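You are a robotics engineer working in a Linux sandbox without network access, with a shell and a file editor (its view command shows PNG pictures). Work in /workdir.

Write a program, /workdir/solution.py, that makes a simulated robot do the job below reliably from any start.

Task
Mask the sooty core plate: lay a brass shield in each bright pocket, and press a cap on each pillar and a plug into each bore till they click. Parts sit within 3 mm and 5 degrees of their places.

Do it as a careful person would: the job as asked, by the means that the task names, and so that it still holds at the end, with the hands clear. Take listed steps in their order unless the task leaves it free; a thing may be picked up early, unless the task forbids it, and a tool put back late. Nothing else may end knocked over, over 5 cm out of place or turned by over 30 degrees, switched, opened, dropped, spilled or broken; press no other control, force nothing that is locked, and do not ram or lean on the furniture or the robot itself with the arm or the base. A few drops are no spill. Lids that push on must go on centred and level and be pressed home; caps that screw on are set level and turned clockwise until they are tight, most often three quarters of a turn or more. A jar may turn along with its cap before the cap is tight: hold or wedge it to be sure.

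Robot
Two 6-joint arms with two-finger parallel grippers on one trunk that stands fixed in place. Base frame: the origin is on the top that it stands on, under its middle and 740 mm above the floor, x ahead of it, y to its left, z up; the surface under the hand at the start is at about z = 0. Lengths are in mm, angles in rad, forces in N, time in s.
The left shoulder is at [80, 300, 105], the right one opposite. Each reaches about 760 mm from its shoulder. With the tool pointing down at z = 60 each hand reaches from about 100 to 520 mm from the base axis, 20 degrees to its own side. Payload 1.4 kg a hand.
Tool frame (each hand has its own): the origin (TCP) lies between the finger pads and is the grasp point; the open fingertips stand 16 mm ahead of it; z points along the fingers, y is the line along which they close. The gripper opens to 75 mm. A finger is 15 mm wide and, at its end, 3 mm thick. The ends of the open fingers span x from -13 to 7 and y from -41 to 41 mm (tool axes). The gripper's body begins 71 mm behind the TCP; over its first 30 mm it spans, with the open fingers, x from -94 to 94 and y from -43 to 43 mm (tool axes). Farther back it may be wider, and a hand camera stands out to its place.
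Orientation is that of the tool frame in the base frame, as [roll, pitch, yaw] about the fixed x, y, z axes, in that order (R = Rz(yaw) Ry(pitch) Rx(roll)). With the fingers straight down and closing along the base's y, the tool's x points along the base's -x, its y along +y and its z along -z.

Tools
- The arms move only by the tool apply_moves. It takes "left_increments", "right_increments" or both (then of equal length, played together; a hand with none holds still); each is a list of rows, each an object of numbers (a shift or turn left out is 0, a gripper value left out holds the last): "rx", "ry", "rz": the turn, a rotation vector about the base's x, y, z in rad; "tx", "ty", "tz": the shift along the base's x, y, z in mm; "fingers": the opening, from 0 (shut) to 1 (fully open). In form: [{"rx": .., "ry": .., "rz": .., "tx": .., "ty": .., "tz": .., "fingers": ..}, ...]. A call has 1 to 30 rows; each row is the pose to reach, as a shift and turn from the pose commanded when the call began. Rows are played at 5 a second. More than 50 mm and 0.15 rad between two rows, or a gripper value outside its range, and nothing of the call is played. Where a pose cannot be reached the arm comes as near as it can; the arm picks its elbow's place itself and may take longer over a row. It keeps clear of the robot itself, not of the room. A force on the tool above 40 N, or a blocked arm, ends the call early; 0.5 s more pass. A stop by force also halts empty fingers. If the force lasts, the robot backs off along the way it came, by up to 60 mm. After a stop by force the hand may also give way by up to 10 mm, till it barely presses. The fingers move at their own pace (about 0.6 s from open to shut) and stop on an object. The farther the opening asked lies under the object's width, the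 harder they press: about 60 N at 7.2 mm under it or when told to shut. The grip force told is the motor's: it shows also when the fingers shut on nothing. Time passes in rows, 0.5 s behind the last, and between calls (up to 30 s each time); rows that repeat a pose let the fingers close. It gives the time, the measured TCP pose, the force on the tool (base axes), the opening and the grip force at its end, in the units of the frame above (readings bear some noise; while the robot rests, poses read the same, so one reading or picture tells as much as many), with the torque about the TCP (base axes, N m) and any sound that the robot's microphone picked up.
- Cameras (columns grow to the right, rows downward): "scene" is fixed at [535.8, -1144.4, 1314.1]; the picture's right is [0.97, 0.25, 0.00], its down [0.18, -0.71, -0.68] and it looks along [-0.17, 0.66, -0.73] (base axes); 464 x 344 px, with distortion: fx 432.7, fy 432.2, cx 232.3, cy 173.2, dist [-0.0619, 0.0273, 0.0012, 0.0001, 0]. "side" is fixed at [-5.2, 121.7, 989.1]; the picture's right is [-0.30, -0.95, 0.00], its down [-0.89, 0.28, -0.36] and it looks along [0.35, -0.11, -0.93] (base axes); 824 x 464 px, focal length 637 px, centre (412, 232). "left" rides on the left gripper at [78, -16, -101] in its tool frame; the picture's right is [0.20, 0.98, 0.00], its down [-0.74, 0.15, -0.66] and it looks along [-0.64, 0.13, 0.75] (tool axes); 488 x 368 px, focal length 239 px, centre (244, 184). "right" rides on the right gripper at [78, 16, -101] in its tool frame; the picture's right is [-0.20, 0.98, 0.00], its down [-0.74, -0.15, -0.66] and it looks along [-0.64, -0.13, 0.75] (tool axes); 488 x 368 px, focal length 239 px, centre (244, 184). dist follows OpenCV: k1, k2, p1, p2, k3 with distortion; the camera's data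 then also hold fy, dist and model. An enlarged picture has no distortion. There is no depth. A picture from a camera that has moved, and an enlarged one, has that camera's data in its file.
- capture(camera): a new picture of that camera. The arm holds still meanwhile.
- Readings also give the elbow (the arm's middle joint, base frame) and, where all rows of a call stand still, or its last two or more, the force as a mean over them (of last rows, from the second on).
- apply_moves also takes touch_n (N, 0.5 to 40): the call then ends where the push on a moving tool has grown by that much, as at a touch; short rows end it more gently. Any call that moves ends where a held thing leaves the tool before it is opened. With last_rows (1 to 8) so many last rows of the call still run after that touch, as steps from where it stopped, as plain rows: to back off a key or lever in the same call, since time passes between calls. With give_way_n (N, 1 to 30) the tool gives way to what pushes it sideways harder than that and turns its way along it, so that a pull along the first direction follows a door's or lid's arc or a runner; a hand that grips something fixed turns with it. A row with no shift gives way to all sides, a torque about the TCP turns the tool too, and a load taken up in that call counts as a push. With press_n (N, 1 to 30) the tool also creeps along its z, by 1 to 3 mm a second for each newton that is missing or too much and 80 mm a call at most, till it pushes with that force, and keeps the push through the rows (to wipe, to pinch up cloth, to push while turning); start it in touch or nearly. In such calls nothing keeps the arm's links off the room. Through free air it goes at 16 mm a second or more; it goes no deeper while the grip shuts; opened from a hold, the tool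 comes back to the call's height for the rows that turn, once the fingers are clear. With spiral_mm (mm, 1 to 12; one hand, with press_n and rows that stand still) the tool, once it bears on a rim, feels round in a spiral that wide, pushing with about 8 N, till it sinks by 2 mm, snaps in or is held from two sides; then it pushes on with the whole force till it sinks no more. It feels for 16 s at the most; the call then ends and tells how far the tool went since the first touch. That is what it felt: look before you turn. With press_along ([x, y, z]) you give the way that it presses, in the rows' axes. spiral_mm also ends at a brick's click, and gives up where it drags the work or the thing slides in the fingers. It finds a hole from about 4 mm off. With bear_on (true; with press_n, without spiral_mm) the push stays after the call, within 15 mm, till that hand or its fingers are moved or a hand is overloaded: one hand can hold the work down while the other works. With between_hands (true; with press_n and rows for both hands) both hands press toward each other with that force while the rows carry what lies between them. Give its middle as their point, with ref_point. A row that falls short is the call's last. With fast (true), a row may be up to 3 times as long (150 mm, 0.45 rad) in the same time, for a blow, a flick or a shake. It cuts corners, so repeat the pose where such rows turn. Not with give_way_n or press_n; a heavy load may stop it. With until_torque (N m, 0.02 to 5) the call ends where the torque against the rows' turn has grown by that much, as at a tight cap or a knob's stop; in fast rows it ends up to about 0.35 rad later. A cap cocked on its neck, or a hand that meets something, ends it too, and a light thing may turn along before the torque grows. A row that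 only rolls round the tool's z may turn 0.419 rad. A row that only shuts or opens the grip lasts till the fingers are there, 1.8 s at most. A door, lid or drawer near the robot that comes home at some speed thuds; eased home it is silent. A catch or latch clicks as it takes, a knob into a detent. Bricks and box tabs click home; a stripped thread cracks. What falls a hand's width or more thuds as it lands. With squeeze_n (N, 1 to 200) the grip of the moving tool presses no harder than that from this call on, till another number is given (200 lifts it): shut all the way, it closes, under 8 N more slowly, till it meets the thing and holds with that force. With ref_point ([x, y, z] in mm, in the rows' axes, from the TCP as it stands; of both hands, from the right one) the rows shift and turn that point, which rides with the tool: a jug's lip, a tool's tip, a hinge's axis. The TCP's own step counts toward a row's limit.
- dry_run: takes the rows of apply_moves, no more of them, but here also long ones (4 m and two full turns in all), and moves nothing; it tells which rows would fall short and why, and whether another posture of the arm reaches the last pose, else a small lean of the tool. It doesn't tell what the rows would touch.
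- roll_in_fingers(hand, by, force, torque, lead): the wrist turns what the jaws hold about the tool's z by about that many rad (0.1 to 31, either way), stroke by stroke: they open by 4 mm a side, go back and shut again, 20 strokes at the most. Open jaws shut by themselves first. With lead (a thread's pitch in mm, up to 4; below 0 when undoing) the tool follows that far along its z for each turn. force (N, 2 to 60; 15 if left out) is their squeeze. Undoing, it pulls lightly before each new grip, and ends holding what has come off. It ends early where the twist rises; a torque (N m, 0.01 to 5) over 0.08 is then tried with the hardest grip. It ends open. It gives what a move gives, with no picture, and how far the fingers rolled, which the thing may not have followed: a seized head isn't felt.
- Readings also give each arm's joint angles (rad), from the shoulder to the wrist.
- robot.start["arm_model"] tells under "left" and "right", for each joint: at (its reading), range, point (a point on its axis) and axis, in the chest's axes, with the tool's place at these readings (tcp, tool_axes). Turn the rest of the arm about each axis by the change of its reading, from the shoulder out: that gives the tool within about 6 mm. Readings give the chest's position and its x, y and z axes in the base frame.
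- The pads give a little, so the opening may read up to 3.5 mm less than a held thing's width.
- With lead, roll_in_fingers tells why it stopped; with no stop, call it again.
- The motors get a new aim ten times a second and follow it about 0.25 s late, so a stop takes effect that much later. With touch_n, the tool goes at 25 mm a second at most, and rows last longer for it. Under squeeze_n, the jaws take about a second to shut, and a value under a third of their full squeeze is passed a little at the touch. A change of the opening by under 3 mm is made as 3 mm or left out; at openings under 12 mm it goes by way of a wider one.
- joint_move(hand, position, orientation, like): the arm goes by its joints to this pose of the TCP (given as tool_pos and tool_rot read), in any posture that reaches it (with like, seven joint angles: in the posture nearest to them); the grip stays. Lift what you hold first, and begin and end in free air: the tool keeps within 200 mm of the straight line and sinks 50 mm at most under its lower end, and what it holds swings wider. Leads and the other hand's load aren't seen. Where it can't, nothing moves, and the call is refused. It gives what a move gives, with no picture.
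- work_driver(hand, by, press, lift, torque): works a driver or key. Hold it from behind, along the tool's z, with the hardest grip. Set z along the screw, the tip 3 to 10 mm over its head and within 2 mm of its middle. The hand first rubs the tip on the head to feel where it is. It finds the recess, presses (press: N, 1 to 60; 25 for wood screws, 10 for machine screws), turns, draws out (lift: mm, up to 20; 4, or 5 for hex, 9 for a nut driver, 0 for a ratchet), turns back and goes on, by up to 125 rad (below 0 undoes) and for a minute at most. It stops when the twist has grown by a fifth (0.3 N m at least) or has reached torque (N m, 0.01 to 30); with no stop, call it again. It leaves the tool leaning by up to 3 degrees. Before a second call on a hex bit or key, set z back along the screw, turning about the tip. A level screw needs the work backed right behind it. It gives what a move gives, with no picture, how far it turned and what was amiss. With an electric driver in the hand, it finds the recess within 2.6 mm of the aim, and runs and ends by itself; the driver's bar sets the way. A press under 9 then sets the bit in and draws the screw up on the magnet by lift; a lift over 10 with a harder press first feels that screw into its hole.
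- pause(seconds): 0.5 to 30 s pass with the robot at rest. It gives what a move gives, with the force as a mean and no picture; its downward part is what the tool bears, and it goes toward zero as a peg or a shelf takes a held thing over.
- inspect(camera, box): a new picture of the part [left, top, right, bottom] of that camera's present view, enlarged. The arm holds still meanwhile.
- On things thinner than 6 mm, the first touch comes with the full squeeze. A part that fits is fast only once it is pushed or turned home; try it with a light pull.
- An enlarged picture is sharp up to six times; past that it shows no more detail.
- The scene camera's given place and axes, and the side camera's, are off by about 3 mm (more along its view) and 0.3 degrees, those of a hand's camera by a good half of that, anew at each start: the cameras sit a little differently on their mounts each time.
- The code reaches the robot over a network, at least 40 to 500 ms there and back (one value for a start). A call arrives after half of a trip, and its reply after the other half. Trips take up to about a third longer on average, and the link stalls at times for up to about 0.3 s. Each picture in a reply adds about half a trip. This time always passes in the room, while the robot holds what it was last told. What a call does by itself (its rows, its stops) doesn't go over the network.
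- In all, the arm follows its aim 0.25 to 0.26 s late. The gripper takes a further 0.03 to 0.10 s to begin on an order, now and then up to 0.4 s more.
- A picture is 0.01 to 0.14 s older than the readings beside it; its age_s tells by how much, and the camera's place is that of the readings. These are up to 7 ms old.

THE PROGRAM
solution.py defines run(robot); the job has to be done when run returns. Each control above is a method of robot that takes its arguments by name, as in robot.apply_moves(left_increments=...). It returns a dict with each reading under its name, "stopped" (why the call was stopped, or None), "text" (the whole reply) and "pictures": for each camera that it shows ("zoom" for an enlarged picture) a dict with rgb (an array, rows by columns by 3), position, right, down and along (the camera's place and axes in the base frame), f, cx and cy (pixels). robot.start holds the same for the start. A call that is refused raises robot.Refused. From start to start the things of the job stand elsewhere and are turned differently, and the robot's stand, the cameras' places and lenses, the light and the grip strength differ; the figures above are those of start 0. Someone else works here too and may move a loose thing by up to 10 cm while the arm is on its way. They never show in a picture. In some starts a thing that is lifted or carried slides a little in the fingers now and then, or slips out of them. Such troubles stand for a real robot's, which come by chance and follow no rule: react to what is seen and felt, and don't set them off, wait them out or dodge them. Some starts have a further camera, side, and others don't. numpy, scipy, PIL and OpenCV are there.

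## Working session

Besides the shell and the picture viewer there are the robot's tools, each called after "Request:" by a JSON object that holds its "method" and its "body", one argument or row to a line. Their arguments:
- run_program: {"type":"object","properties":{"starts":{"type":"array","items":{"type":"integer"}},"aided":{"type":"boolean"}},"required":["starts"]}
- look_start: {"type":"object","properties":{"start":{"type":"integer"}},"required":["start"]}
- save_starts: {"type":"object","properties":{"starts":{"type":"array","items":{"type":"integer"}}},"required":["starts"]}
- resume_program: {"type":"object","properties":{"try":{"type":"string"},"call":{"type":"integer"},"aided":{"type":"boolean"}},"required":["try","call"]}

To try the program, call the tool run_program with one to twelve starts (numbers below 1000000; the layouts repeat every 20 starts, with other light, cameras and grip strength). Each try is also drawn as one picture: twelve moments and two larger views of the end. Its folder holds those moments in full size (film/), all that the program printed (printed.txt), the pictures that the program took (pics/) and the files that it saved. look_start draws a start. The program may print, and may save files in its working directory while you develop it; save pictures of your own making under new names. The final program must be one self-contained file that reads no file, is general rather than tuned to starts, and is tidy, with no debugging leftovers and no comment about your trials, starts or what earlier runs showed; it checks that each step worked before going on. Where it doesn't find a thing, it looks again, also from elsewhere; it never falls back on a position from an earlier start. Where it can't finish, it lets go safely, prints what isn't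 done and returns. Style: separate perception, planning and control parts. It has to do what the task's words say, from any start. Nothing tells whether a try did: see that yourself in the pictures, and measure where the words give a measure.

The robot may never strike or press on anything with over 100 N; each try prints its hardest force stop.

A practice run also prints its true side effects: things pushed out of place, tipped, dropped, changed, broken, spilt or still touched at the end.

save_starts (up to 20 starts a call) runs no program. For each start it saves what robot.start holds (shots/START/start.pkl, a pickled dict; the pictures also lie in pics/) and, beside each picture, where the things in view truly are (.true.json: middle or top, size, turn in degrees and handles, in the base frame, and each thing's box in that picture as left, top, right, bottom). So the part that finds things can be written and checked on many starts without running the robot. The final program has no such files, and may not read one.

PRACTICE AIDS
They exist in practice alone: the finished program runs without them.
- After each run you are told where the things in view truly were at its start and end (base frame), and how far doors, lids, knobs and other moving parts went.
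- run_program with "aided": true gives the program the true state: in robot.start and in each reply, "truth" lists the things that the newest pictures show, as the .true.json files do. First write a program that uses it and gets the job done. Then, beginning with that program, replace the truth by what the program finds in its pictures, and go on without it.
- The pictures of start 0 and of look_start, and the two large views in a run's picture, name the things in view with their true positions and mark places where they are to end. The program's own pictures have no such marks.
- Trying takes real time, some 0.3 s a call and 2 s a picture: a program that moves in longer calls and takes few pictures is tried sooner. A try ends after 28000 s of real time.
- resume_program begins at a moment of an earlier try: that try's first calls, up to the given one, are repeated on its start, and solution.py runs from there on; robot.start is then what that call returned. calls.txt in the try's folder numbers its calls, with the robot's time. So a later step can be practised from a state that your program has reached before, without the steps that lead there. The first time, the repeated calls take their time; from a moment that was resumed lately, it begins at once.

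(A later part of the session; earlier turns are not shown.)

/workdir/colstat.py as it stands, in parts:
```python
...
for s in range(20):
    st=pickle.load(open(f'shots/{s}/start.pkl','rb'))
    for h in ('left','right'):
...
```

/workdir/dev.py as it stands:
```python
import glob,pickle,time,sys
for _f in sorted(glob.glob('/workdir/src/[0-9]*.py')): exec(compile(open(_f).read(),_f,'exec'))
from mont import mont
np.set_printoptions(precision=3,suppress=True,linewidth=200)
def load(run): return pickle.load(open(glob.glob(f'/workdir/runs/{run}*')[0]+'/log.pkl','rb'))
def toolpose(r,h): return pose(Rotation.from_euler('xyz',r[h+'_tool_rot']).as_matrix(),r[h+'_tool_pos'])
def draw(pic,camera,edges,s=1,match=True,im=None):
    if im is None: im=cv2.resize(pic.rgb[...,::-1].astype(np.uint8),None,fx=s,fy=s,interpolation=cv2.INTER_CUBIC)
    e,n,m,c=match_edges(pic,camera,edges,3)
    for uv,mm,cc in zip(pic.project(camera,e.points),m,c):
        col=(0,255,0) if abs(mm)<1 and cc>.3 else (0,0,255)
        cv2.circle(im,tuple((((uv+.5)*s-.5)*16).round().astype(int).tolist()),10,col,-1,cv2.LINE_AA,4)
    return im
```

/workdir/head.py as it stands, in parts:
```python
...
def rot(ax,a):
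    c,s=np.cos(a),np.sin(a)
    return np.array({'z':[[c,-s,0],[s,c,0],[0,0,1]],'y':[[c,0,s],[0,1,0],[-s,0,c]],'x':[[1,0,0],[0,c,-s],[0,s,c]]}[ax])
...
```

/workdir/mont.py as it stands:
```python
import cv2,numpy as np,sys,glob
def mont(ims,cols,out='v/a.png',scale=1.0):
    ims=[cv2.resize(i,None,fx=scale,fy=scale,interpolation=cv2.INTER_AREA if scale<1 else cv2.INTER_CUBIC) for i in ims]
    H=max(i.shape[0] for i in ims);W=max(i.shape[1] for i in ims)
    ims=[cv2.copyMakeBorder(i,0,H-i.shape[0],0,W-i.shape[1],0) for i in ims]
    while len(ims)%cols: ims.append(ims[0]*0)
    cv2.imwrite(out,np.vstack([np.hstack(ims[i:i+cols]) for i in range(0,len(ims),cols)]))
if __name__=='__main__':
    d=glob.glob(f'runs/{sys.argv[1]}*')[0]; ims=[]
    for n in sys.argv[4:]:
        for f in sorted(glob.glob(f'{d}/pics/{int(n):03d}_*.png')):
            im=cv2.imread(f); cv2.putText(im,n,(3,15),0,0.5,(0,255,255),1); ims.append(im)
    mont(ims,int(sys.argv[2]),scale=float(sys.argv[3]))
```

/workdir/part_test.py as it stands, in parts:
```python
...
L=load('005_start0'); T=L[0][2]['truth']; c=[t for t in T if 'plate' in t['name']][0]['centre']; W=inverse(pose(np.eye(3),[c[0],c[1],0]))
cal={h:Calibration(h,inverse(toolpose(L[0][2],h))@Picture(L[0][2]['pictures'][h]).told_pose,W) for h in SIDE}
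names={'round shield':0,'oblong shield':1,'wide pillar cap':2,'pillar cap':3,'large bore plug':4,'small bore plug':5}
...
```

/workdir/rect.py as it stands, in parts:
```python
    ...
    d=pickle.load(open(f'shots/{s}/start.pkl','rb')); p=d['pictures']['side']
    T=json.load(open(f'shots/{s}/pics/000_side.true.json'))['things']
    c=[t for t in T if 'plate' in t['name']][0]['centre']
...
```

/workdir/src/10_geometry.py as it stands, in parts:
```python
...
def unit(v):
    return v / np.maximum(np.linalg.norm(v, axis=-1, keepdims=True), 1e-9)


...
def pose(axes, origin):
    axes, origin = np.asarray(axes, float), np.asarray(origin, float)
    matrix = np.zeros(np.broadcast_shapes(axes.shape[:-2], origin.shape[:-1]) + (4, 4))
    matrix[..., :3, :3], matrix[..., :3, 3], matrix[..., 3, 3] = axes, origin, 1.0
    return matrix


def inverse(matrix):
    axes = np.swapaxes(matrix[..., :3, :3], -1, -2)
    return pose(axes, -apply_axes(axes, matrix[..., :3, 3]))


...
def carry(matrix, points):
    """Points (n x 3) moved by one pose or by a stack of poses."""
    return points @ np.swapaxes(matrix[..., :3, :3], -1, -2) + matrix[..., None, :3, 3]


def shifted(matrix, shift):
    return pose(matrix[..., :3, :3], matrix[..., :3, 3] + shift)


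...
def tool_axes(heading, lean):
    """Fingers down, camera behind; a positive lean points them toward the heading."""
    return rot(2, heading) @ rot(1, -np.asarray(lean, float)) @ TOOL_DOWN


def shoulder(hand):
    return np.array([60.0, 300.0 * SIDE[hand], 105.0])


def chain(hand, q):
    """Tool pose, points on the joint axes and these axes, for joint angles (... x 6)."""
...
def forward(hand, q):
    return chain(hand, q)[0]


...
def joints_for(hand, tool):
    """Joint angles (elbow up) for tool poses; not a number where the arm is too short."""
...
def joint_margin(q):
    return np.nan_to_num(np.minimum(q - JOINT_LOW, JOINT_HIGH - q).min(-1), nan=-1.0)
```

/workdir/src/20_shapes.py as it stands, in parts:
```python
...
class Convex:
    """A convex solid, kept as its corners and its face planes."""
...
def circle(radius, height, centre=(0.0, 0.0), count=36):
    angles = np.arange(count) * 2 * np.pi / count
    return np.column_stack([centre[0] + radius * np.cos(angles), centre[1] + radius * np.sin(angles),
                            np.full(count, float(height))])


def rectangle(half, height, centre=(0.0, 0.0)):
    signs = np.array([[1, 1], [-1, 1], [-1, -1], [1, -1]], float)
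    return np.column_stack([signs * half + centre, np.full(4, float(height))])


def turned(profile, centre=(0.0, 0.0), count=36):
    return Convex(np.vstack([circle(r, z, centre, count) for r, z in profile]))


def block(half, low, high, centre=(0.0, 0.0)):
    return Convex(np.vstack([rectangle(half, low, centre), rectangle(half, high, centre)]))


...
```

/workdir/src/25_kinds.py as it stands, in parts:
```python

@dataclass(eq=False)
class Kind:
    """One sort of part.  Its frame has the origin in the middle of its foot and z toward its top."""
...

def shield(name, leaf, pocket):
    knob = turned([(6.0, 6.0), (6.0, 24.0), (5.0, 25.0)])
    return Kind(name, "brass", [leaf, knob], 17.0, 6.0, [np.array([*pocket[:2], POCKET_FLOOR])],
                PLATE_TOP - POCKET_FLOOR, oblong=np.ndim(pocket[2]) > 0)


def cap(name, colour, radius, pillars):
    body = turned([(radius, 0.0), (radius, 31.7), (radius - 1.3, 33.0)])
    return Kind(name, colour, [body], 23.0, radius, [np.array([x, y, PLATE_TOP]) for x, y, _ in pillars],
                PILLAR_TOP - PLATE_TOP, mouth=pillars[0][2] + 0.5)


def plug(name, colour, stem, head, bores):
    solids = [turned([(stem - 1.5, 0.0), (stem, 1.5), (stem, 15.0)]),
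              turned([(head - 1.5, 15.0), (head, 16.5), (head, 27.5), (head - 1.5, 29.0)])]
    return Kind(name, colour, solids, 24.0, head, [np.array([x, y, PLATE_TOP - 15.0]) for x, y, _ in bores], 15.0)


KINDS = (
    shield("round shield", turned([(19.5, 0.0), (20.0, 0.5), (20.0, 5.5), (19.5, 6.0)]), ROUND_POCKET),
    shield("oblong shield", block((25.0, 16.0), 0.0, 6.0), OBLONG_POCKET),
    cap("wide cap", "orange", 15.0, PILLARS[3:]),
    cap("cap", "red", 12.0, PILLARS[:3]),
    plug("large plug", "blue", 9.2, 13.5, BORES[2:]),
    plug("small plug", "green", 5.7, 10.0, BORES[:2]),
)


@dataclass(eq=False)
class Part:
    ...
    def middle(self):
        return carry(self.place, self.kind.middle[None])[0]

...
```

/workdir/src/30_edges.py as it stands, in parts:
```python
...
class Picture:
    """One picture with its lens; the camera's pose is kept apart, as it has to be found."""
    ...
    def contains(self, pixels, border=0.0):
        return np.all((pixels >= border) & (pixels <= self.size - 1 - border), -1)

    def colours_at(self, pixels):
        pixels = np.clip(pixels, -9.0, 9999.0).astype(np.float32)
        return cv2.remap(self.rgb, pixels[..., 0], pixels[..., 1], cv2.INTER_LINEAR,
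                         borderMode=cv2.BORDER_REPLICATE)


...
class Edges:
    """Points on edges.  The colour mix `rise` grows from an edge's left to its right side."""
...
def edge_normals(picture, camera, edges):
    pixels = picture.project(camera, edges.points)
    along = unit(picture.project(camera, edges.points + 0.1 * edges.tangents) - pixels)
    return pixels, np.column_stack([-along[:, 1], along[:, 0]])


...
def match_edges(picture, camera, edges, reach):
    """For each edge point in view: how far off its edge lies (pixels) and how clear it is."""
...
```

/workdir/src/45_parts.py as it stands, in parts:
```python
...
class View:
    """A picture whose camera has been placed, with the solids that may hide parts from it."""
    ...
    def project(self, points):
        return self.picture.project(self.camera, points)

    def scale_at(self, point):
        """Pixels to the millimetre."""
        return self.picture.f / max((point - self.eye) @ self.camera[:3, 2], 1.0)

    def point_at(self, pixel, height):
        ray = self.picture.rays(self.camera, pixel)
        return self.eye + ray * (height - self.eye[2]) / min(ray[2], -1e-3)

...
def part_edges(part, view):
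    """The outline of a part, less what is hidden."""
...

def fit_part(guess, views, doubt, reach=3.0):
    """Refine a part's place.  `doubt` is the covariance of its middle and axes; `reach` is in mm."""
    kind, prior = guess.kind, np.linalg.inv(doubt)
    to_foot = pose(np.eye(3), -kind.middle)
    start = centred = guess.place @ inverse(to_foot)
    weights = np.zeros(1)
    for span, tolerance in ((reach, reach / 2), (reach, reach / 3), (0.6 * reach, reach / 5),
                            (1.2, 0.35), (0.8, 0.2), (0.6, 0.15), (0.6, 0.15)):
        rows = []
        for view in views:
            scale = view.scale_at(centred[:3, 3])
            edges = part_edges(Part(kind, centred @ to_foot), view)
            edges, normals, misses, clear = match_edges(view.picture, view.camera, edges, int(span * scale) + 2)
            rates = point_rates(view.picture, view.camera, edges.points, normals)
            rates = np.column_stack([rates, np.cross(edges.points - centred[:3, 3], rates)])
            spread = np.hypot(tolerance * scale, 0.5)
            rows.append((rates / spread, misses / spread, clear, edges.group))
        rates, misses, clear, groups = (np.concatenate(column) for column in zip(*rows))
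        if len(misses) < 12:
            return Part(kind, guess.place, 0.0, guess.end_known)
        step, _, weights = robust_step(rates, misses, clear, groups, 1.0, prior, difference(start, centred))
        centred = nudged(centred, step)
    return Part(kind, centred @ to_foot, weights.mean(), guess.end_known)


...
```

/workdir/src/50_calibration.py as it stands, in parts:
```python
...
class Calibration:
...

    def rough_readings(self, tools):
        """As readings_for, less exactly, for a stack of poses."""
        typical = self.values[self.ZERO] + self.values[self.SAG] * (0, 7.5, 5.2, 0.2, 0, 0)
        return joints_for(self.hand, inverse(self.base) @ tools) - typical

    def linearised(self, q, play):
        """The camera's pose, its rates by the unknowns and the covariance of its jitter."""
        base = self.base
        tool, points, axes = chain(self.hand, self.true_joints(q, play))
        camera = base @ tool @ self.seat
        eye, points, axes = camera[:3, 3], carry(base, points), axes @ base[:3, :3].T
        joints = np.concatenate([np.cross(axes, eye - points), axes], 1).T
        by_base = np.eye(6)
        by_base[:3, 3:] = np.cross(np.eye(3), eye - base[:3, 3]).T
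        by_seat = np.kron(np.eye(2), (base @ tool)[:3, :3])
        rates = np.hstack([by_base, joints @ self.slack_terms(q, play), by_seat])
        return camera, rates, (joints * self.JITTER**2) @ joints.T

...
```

View /workdir/v/a.png

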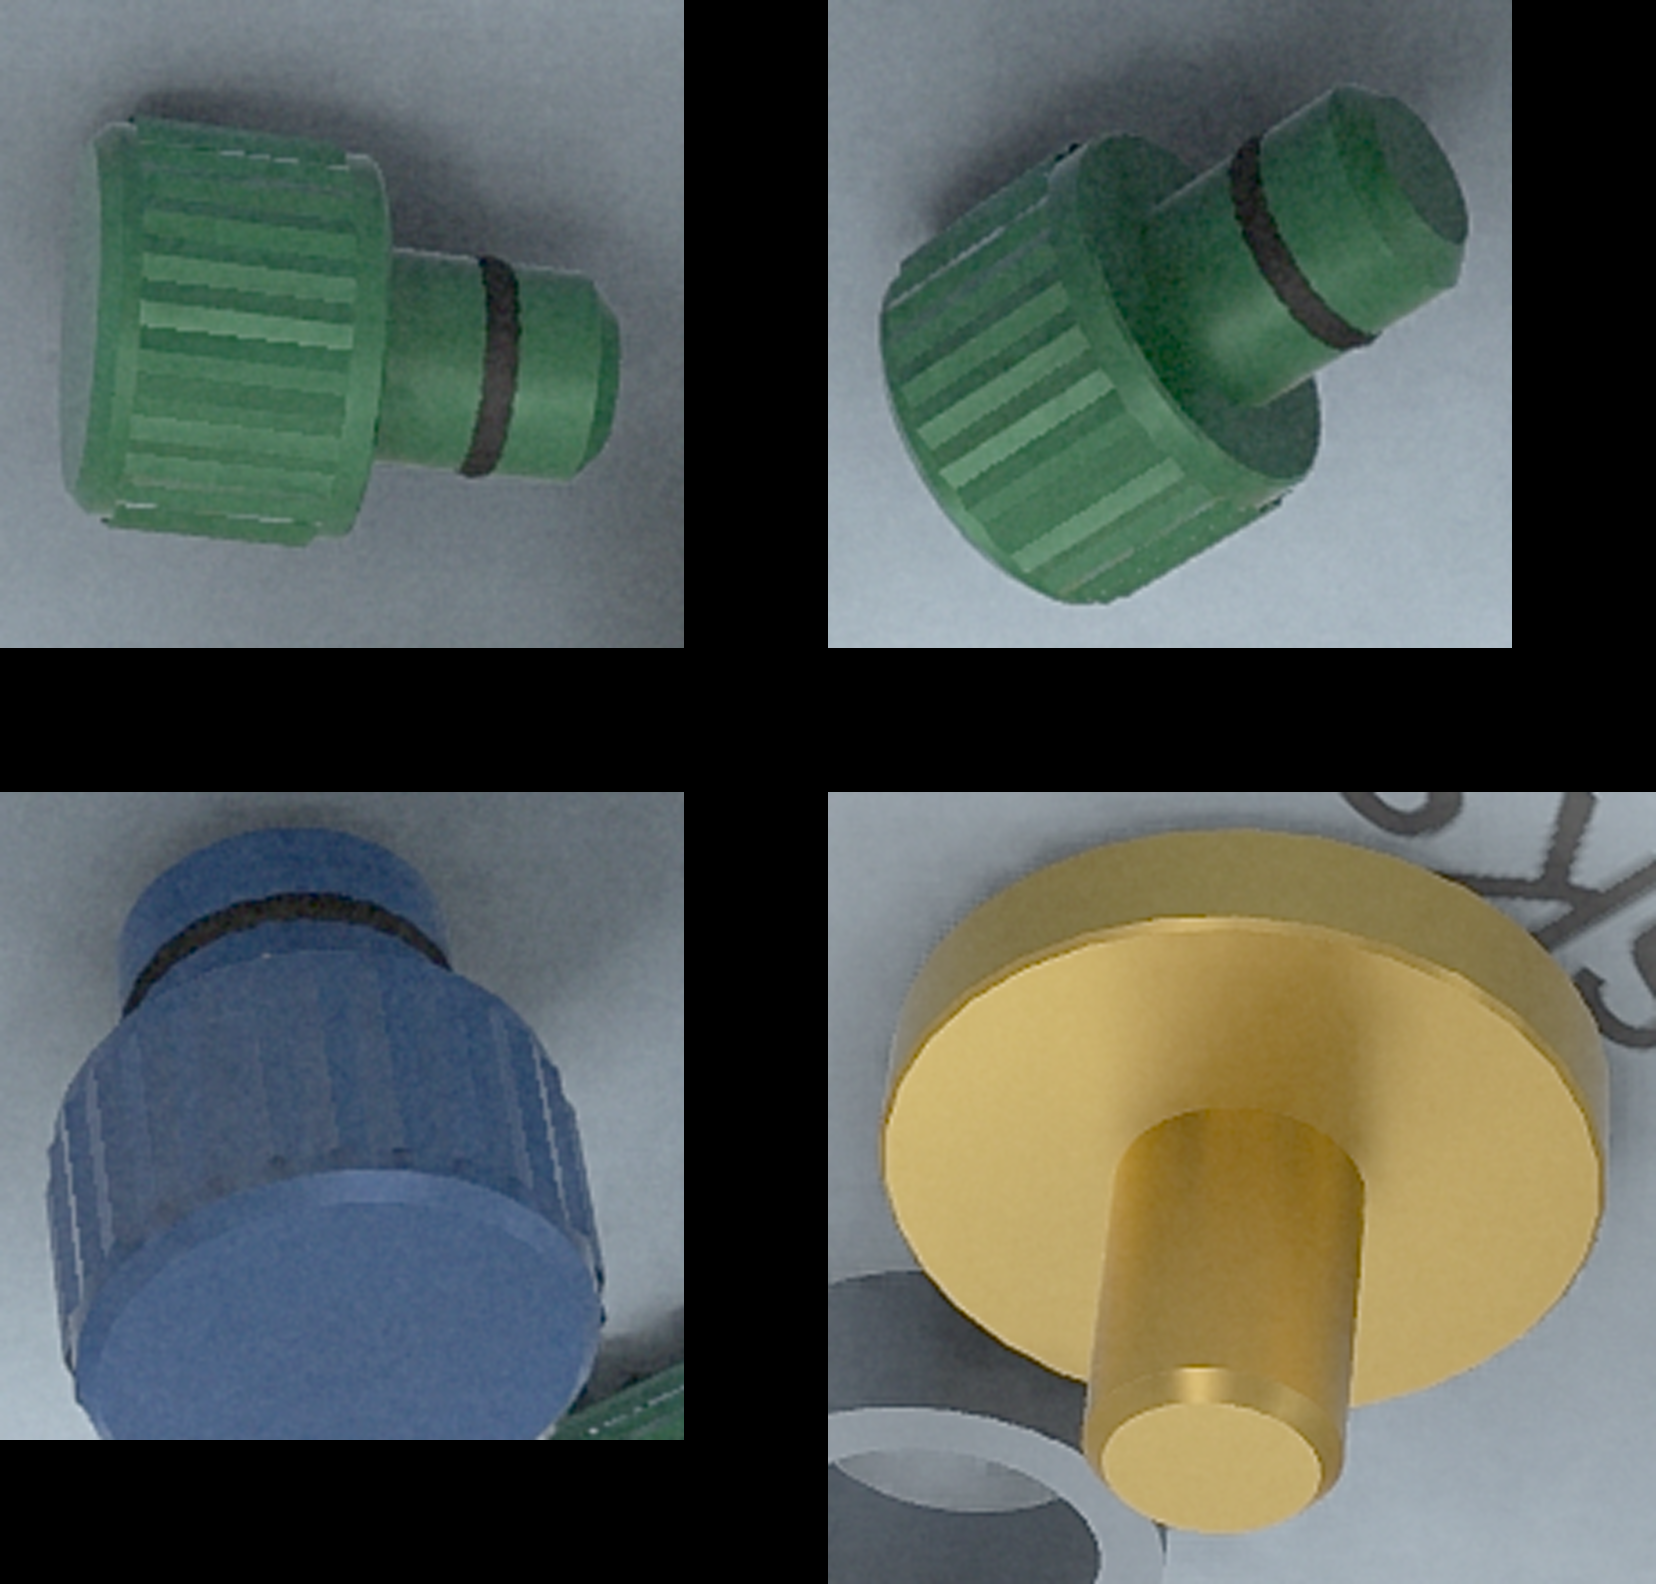

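```bash
cd /workdir; python - <<'E'
import re
s=open('src/45_parts.py').read()
s=s.replace('''def fit_part(guess''','''def with_local_contrast(edges, view, width):
    """The edges, each looking for the change of colour that is seen across it."""
    pixels, normals = edge_normals(view.picture, view.camera, edges)
    sides = pixels[:, None] + normals[:, None] * (width * np.array([[-1.0], [-1.5], [1.0], [1.5]]))
    colours = view.picture.colours_at(sides)
    change = colours[:, 2:].sum(1) - colours[:, :2].sum(1)
    fitting = np.sum(change * edges.rise, 1, keepdims=True) > 0
    rise = np.where(fitting, 0.6 * unit(change) + 0.3 * edges.rise, edges.rise)
    return Edges(edges.points, edges.tangents, rise, edges.group)


def fit_part(guess''')
s=s.replace('''            edges, normals, misses, clear = match_edges(view.picture, view.camera, edges, int(span * scale) + 2)''','''            if span < 1.0 and len(edges):
                edges = with_local_contrast(edges, view, 1.0 + 0.4 * scale)
            edges, normals, misses, clear = match_edges(view.picture, view.camera, edges, int(span * scale) + 2)''')
open('src/45_parts.py','w').write(s)
E
cat > dims.py <<'E'
from dev import *
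D=pickle.load(open('v/closeups.pkl','rb'))
def mk(name,p):
    if 'plug' in name:
        st,h,L,ch,rib,c2,H=p
        return [turned([(st-ch,0),(st,ch),(st,L)]),turned([(h,L),(h,H-c2),(h-c2,H)]),turned([(h+rib,L+1.8),(h+rib,H-2.5)])]
    if 'cap' in name:
        r,H,c=p; return [turned([(r,0),(r,H-c),(r-c,H)])]
    if 'round' in name:
        r,t,c,k,H,kc=p; return [turned([(r-c,0),(r,c),(r,t-c),(r-c,t)],count=48),turned([(k,t),(k,H-kc),(k-kc,H)])]
    a,b,t,c,k,H,kc=p
    return [Convex(np.vstack([rectangle(np.array([a,b])-i,z) for i,z in (((c,c),0),((0,c),c),((c,0),c),((0,c),t-c),((c,0),t-c),((c,c),t))])),turned([(k,t),(k,H-kc),(k-kc,H)])]
P0={'small plug':[5.5,10,14,1.4,.5,1.2,29],'large plug':[9,13.5,14,1.4,.5,1.2,29],'cap':[12,33,1.3],'wide cap':[15,33,1.3],'round shield':[20,5.5,.5,6,25,1],'oblong shield':[25,16,5.5,.5,6,25,1]}
for name,p in P0.items():
    p=np.array(p,float); p0=p.copy(); kind=[k for k in KINDS if k.name==name][0]; obs=[]
    idx=[i for i,d in enumerate(D) if d[0]==name]
    for i in idx:
        pic=Picture.__new__(Picture); pic.__dict__.update(D[i][2]); v=View(pic,D[i][3],[])
        ref=D[{2:3,7:6}.get(i,i)][1]; ax=ref[:3,2]; mid=carry(ref,kind.middle[None])[0]
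        lying=name in('cap','small plug'); z=12+(kind.grip_radius if lying else kind.height/2)
        mid=v.point_at(v.project(mid),z)
        obs.append([v,np.array([mid[0],mid[1],z,np.arctan2(ax[1],ax[0]) if lying else np.arctan2(ref[1,0],ref[0,0]),np.pi/2 if lying else 0]),z])
    def place(x): R=rot(2,x[3])@rot(1,x[4]); return pose(R,x[:3]-R@kind.middle)
    def sil(v,x,p):
        return [ (v.project(carry(place(x),s.corners))) for s in mk(name,p)]
    for it in range(9):
        kind.solids=mk(name,p); n=len(p)+5*len(obs); A=np.zeros((n,n)); B=np.zeros(n); sh=[]
        for j,(v,x,z) in enumerate(obs):
            e=part_edges(Part(kind,place(x)),v); sc=v.scale_at(x[:3])
            if it>2: e=with_local_contrast(e,v,1+.4*sc)
            e,nr,m,c=match_edges(v.picture,v.camera,e,[14,10,6,4,4,3,3,3,3][it]); uv=v.project(e.points)
            S0=sil(v,x,p); sup=np.stack([(nr@s.T).max(1) for s in S0],1); own=np.argmin(abs(sup-np.sum(nr*uv,1)[:,None]),1); r=np.arange(len(own))
            f=lambda x,p:np.stack([(nr@s.T).max(1) for s in sil(v,x,p)],1)[r,own]
            J=np.zeros((len(m),n))
            for a in range(len(p)): d=np.eye(len(p))[a]*.02; J[:,a]=(f(x,p+d)-f(x,p-d))/.04
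            for a in range(5): d=np.eye(5)[a]*(.02 if a<3 else .002); J[:,len(p)+5*j+a]=(f(x+d,p)-f(x-d,p))/2/d[a]
            tol=[5,3,2,1,1,.7,.7,.7,.7][it]; w=c/(1+(m/tol)**2)**2; sh.append(w.mean()); A+=(J.T*w)@J/tol**2/4; B+=(J.T*w)@m/tol**2/4
            o=len(p)+5*j; A[o+2,o+2]+=1/.3**2; B[o+2]+=(z-x[2])/.3**2; A[o+3,o+3]+=1; A[o+4,o+4]+=1/.01**2; B[o+4]+=(round(x[4]/np.pi*2)*np.pi/2-x[4])/.01**2
        A[:len(p),:len(p)]+=np.eye(len(p))/.5**2; B[:len(p)]+=(p0-p)/.5**2
        d=np.linalg.solve(A,B); p=p+d[:len(p)]
        for j,o in enumerate(obs): o[1]=o[1]+d[len(p)+5*j:len(p)+5*j+5]
    print(name,p.round(2),'sd',np.sqrt(np.diag(np.linalg.inv(A)))[:len(p)].round(2),'share',np.round(sh,2))
E
python dims.py
```

```text
small plug [ 5.41  9.76 14.08  1.53  0.72  0.96 29.17] sd [0.04 0.11 0.16 0.18 0.12 0.2  0.16] share [0.59 0.73 0.69 0.66]
large plug [ 8.98 13.49 14.12  1.26  0.52  1.08 29.03] sd [0.07 0.24 0.38 0.35 0.22 0.33 0.33] share [0.82 0.8  0.88 0.88]
cap [12.   33.32  1.26] sd [0.02 0.13 0.16] share [0.79 0.82 0.63 0.67 0.72 0.75]
wide cap [14.97 33.15  1.2 ] sd [0.04 0.23 0.26] share [0.73 0.81]
round shield [20.21  5.91  0.14  5.94 25.05  0.77] sd [0.34 0.22 0.34 0.15 0.33 0.36] share [0.55 0.6 ]
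oblong shield [25.15 16.21  5.85  0.06  6.03 25.12  0.86] sd [0.08 0.17 0.4  0.29 0.23 0.35 0.38] share [0.23 0.67]
```

```bash
cd /workdir; python - <<'E'
s=open('src/25_kinds.py').read()
a=s.index('def shield('); b=s.index('@dataclass(eq=False)\nclass Part')
s=s[:a]+'''def shield(name, leaf, pocket):
    knob = turned([(6.0, 6.0), (6.0, 24.1), (5.1, 25.0)])
    return Kind(name, "brass", [leaf, knob], 18.0, 6.0, [np.array([*pocket[:2], POCKET_FLOOR])],
                PLATE_TOP - POCKET_FLOOR, oblong=np.ndim(pocket[2]) > 0)


def cap(name, colour, radius, pillars):
    body = turned([(radius, 0.0), (radius, 32.0), (radius - 1.25, 33.25)])
    return Kind(name, colour, [body], 23.0, radius, [np.array([x, y, PLATE_TOP]) for x, y, _ in pillars],
                PILLAR_TOP - PLATE_TOP, mouth=pillars[0][2] + 0.5)


def plug(name, colour, stem, head, bores):
    solids = [turned([(stem - 1.5, 0.0), (stem, 1.5), (stem, 14.0)]),
              turned([(head, 14.0), (head + 0.5, 15.8), (head + 0.5, 26.5), (head, 28.0), (head - 1.0, 29.0)])]
    return Kind(name, colour, solids, 23.0, head, [np.array([x, y, PLATE_TOP - 14.0]) for x, y, _ in bores], 14.0)


KINDS = (
    shield("round shield", turned([(19.8, 0.0), (20.1, 0.3), (20.1, 5.7), (19.8, 6.0)]), ROUND_POCKET),
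    shield("oblong shield", block((25.05, 16.05), 0.0, 5.9), OBLONG_POCKET),
    cap("wide cap", "orange", 15.0, PILLARS[3:]),
    cap("cap", "red", 12.0, PILLARS[:3]),
    plug("large plug", "blue", 9.0, 13.5, BORES[2:]),
    plug("small plug", "green", 5.45, 10.0, BORES[:2]),
)


'''+s[b:]
open('src/25_kinds.py','w').write(s)
E
python part_test.py
```

```text
1 0.95 oblong shield err [ 1.  -0.5 -0.9] tilt 0.9 head -83.7 122.0 0 share 0.84 True 0.33s
2 0.78 oblong shield err [ 0.5 -0.5 -0. ] tilt 0.3 head 66.1 122.0 0 share 0.79 True 0.31s
3 0.74 round shield err [  2.1  -0.1 -20.3] tilt 178.3 head 4.2 -65.0 0 share 0.58 True 0.30s
4 0.77 round shield err [0.6 0.4 0.1] tilt 0.7 head -134.9 -65.0 0 share 0.64 True 0.30s
5 0.78 cap err [ 0.9  0.4 -0.2] tilt 89.5 head 27.3 -169.0 90 share 0.87 True 0.12s
6 0.87 cap err [0.7 0.6 0.1] tilt 89.4 head 27.1 -169.0 90 share 0.88 True 0.12s
7 0.8 cap err [ 0.5  0.4 -0.5] tilt 91.8 head 138.8 -74.0 90 share 0.74 True 0.11s
8 0.9 cap err [-0.2  0.1  0.6] tilt 90.5 head 139.4 -74.0 90 share 0.87 False 0.11s
9 0.86 cap err [ 0.9  0.1 -0.5] tilt 91.1 head -174.9 2.0 90 share 0.79 True 0.12s
10 0.72 cap err [0.1 0.3 0.1] tilt 90.4 head -174.9 2.0 90 share 0.87 True 0.11s
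11 0.76 wide cap err [ 0.3 -0.1 -0.7] tilt 0.1 head -45.3 -102.0 0 share 0.78 True 0.11s
12 0.79 wide cap err [ 0.5  0.3 -0.7] tilt 0.1 head -145.2 -102.0 0 share 0.85 True 0.11s
13 0.77 large plug err [ 0.6  0.1 -0.9] tilt 1.1 head 15.5 -93.0 0 share 0.81 True 0.12s
14 0.82 large plug err [ 0.5 -0.2 -0.5] tilt 1.2 head -23.8 -93.0 0 share 0.82 True 0.12s
15 0.77 large plug err [ 0.3 -0.1 -0.6] tilt 1.1 head -25.0 -38.0 0 share 0.88 True 0.12s
16 0.84 large plug err [ 0.5 -0.  -0.4] tilt 1.3 head 25.9 -38.0 0 share 0.87 True 0.12s
17 0.79 small plug err [ 0.5  0.1 -0.1] tilt 89.9 head -92.2 89.0 90 share 0.57 True 0.11s
18 0.79 small plug err [ 0.9 -0.4 -0.4] tilt 89.2 head -93.3 89.0 90 share 0.73 True 0.11s
19 0.9 small plug err [ 1.2 -0.5 -0.9] tilt 88.1 head -45.8 136.0 90 share 0.74 True 0.12s
20 0.83 small plug err [ 0.8 -1.7 -1. ] tilt 88.1 head -43.8 136.0 90 share 0.82 True 0.12s
```

```bash
cd /workdir; python - <<'E'
from dev import *
import json
for s in (0,4,5,8,13):
    st=pickle.load(open(f'shots/{s}/start.pkl','rb')); p=Picture(st['pictures']['side'])
    T=json.load(open(f'shots/{s}/pics/000_side.true.json'))['things']; c=[t for t in T if 'plate' in t['name']][0]['centre']
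    xs,ys=np.meshgrid(np.arange(500,-450,-2.5),np.arange(650,-650,-2.5),indexing='ij')
    uv=p.project(p.told_pose,np.dstack([xs+c[0],ys+c[1],0*xs])); im=(p.colours_at(uv)*p.contains(uv)[...,None])[...,::-1].astype(np.uint8).copy()
    for x in range(-400,501,100): cv2.line(im,(0,int((500-x)/2.5)),(20,int((500-x)/2.5)),(0,255,255)); cv2.putText(im,str(x),(22,int((500-x)/2.5)+4),0,.4,(0,255,255))
    globals().setdefault('ims',[]).append(im); print(s,c)
sc=cv2.imread('shots/4/pics/000_scene.png'); ims.append(sc)
mont(ims,3)
E
```

```text
0 [372.0, -20.0, 39.0]
4 [272.0, -20.0, 39.0]
5 [322.0, 30.0, 39.0]
8 [372.0, -20.0, 39.0]
13 [372.0, -70.0, 39.0]
```

View /workdir/v/a.png

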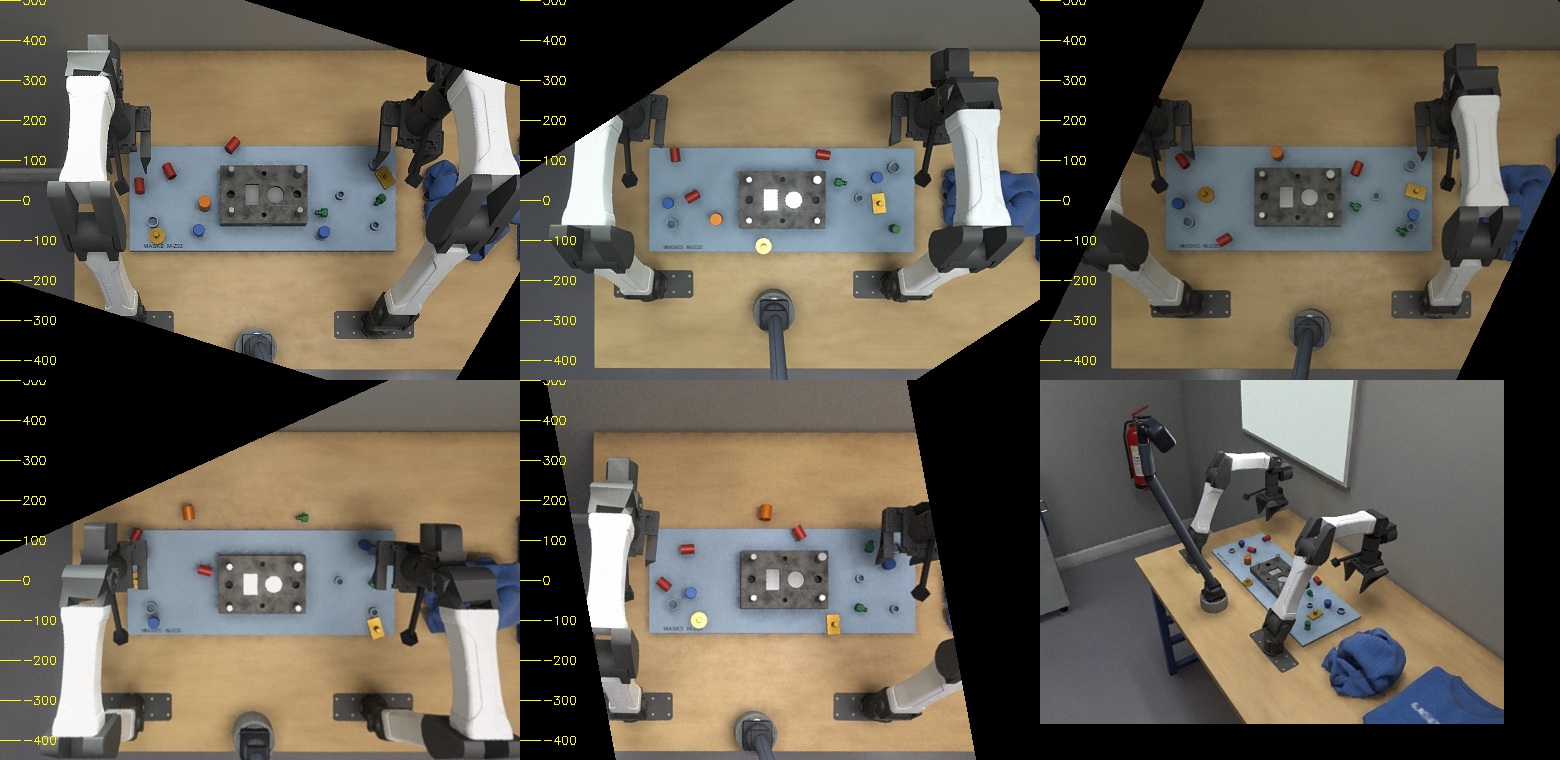

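```bash
cd /workdir; cat > src/60_space.py <<'E'
# ----------------------------------------------------------------------------
# Planning: free space and paths through it
# ----------------------------------------------------------------------------

TALL = 900.0
RESTING_JOINTS = np.array([-0.6, -0.25, 0.0, 1.2, np.pi / 2, 0.0]) + (0, 0, 1.25, 0, 0, 0)


def finger_points():
    cuts, points = np.array(FINGER_CUTS[::-1], float), []
    for z in (16, 10, 3, -5, -15, -25, -35, -43, -50, -63):
        back, front, thick = (np.interp(z, cuts[:, 0], cuts[:, i]) for i in (1, 2, 3))
        across = np.linspace(back, front, 2 + int((front - back) / 14))
        points += [(x, y, z) for x in across for y in (0.0, thick)]
    return np.array(points)


FINGER_POINTS = finger_points()
# Spheres (x, y, z, radius) round the rest of the hand: palm, wrist and the camera's rod.
BODY_SPHERES = np.array(
    [(x, y, -76.0, 13.0) for x in (-83.0, -55.0, -28.0, -1.0) for y in (-34.0, -11.0, 11.0, 34.0)]
    + [(-44.0, 0.0, z, radius) for z, radius in ((-105.0, 45.0), (-140.0, 36.0), (-170.0, 45.0))]
    + [(x, 0.0, -118.0, 16.0) for x in (15.0, 45.0)])


def hand_spheres(hand, gap, load=None):
    """Spheres round the hand and what it holds, each with the room that it should keep."""
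    fingers = [(FINGER_POINTS + (0.0, gap / 2, 0.0)) * (1.0, sense, 1.0) for sense in (1, -1)]
    spheres = np.vstack([np.pad(np.vstack(fingers), ((0, 0), (0, 1))), BODY_SPHERES,
                         (85.0, -17.0 * SIDE[hand], -109.0, 17.0)])
    spheres[:, 3] += 1.5 + 0.03 * np.linalg.norm(spheres[:, :3] - (0.0, 0.0, 12.0), axis=1)
    if load is not None:
        spheres = np.vstack([spheres, np.pad(carry(load.place, load.kind.corners[::5]), ((0, 0), (0, 1)))])
    return spheres


class Space:
    """The room round one hand: every obstacle is taken as its outline from above, drawn up to its top."""

    CORNER, CELL, CELLS = np.array([-480.0, -700.0]), 1.25, (768, 1120)

    def __init__(self, hand, base, parts):
        side = SIDE[hand]
        robot = [circle(55.0, TALL), circle(65.0, 200.0, shoulder(hand)),
                 rectangle(np.array([300.0, 200.0]), TALL, (60.0, -530.0 * side))]
        surroundings = [rectangle(np.array([100.0, 700.0]), TALL, (420.0, 0.0))] + [
            rectangle(np.array([250.0, 150.0]), top, (50.0, sense * (BOARD_HALF[1] + gap + 150.0)))
            for sense in (1, -1) for gap, top in ((55.0, 70.0), (90.0, 150.0))]
        fixture = [rectangle(BOARD_HALF, BOARD_TOP), rectangle(PLATE_HALF, PLATE_TOP)]
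        fixture += [circle(outer, RING_TOP, (x, y)) for x, y, _, outer in RINGS]
        fixture += [circle(radius, PILLAR_TOP, (x, y)) for x, y, radius in PILLARS]
        outlines = [carry(base, outline) for outline in robot] + surroundings + fixture
        outlines += [solid.corners for part in parts for solid in part.solids]
        self.layers, free = [], np.ones(self.CELLS, np.uint8)
        outlines.sort(key=lambda outline: -outline[:, 2].max())
        while outlines:
            top = outlines[0][:, 2].max()
            while outlines and outlines[0][:, 2].max() > top - 2.5 - 0.04 * top:
                cells = (outlines.pop(0)[:, 1::-1] - self.CORNER[::-1]) / self.CELL
                cv2.fillConvexPoly(free, cv2.convexHull((8 * cells).astype(np.int32)), 0, shift=3)
            self.layers.append((top, (self.CELL * cv2.distanceTransform(free, cv2.DIST_L2, 5)).ravel() ** 2))

    def cell_of(self, points):
        cells = np.clip((points[..., :2] - self.CORNER) / self.CELL + 0.5, 0, np.array(self.CELLS) - 1).astype(np.int32)
        return cells[..., 0] * self.CELLS[1] + cells[..., 1]

    def distance(self, points):
        cells, height = self.cell_of(points), points[..., 2].astype(np.float32)
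        squared = np.maximum(height, 0.0) ** 2
        for top, aside in self.layers:
            squared = np.minimum(squared, aside[cells] + np.maximum(height - np.float32(top), 0.0) ** 2)
        return np.sqrt(squared)

    def room_beside(self, points):
        """How far it is, on the level, to anything that stands on the board."""
        aside = [aside for top, aside in self.layers if top > BOARD_TOP + 4.0][-1]
        return np.sqrt(aside[self.cell_of(points)])

    def slack(self, tools, spheres):
        """The least room to spare round the spheres, for each tool pose."""
        return (self.distance(carry(tools, spheres[:, :3])) - spheres[:, 3]).min(-1)


def reach_margin(q):
    """As joint_margin, and the arm must not swing in toward the robot's middle."""
    return np.minimum(joint_margin(q), np.nan_to_num(1.35 - q[..., 0]))


def raised(hand, q, lift):
    """Joint angles with the hand higher by about the lift; the wrist gives way at its stop."""
    higher = joints_for(hand, shifted(forward(hand, q), lift * UP))
    if np.isnan(higher).any():
        higher = q - (0.0, lift / 450.0, 0.0, 0.0, 0.0, 0.0)
    return np.clip(higher, np.minimum(JOINT_LOW + 0.04, q), np.maximum(JOINT_HIGH - 0.04, q))


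def plan_path(calibration, space, spheres, start, goal):
    """The corners of the lowest path between two postures that keeps clear of everything."""
    hand, best = calibration.hand, (-np.inf, None)
    for height in (-np.inf, 70.0, 90.0, 110.0, 130.0, 160.0, 200.0, 250.0):
        lifts = [height - calibration.rough_tools(q)[2, 3] for q in (start, goal)]
        over = [raised(hand, q, lift) if lift > 0 else q for q, lift in zip((start, goal), lifts)]
        corners = np.array([start, *over, goal])
        steps = np.vstack([np.linspace(a, b, count) for a, b, count in zip(corners, corners[1:], (8, 50, 8))])
        tools = calibration.rough_tools(steps)
        slack = space.slack(tools, spheres)
        wanted = np.minimum.reduce([np.full(len(steps), 14.0)] + [
            slack[end] - 1.0 + 0.25 * np.linalg.norm(tools[:, :3, 3] - tools[end, :3, 3], axis=1) for end in (0, -1)])
        spare = (slack - wanted).min()
        if spare > best[0]:
            best = (spare, corners[1:])
        if spare >= 0.0:
            break
    return best[1]
E
python - <<'E'
s=open('/workdir/src/50_calibration.py').read()
a=s.index('    def rough_readings'); b=s.index('    def linearised')
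s=s[:a]+'''    def usual_offset(self):
        return self.values[self.ZERO] + self.values[self.SAG] * (0, 7.5, 5.2, 0.2, 0, 0)

    def rough_tools(self, q):
        """As tool, less exactly, for a stack of readings."""
        return self.base @ forward(self.hand, q + self.usual_offset())

    def rough_readings(self, tools):
        """As readings_for, less exactly, for a stack of poses."""
        return joints_for(self.hand, inverse(self.base) @ tools) - self.usual_offset()

'''+s[b:]
open('/workdir/src/50_calibration.py','w').write(s)
E
sed -i 's/^RESTING_JOINTS = .*/RESTING_JOINTS = np.array([-0.6, -0.25, 1.25, 1.3, np.pi \/ 2, 0.0])/' src/60_space.py
python - <<'E'
import os; os.chdir('/workdir')
from dev import *
for h in SIDE:
    t,p,a=chain(h,RESTING_JOINTS); print(t,p)
print(len(hand_spheres('left',30)))
t=time.time(); S=Space('left',pose(np.eye(3),[-372,20,0]),[]); print(time.time()-t,[l[0] for l in S.layers])
T=pose(tool_axes(np.random.rand(5000)*6,np.random.rand(5000)),np.random.rand(5000,3)*200); t=time.time(); S.slack(T,hand_spheres('left',30)); print(time.time()-t)
E
```

```text
[[ -0.55   -0.565   0.615 289.695]
 [ -0.376   0.825   0.421 457.142]
 [ -0.746   0.     -0.666 350.738]
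 [  0.      0.      0.      1.   ]] [[ 60.    300.    105.   ]
 [ 76.507 311.293 105.   ]
 [ 22.6   274.413 360.793]
 [165.996 372.516 543.655]
 [211.54  403.674 494.351]
 [211.54  403.674 494.351]]
[[  -0.55     0.565    0.615  289.695]
 [   0.376    0.825   -0.421 -457.142]
 [  -0.746    0.      -0.666  350.738]
 [   0.       0.       0.       1.   ]] [[  60.    -300.     105.   ]
 [  76.507 -311.293  105.   ]
 [  22.6   -274.413  360.793]
 [ 165.996 -372.516  543.655]
 [ 211.54  -403.674  494.351]
 [ 211.54  -403.674  494.351]]
234
0.035956382751464844 [np.float64(900.0), np.float64(200.0), np.float64(150.0), np.float64(70.0), np.float64(36.0), np.float64(22.0), np.float64(12.0)]
0.1021413803100586
```

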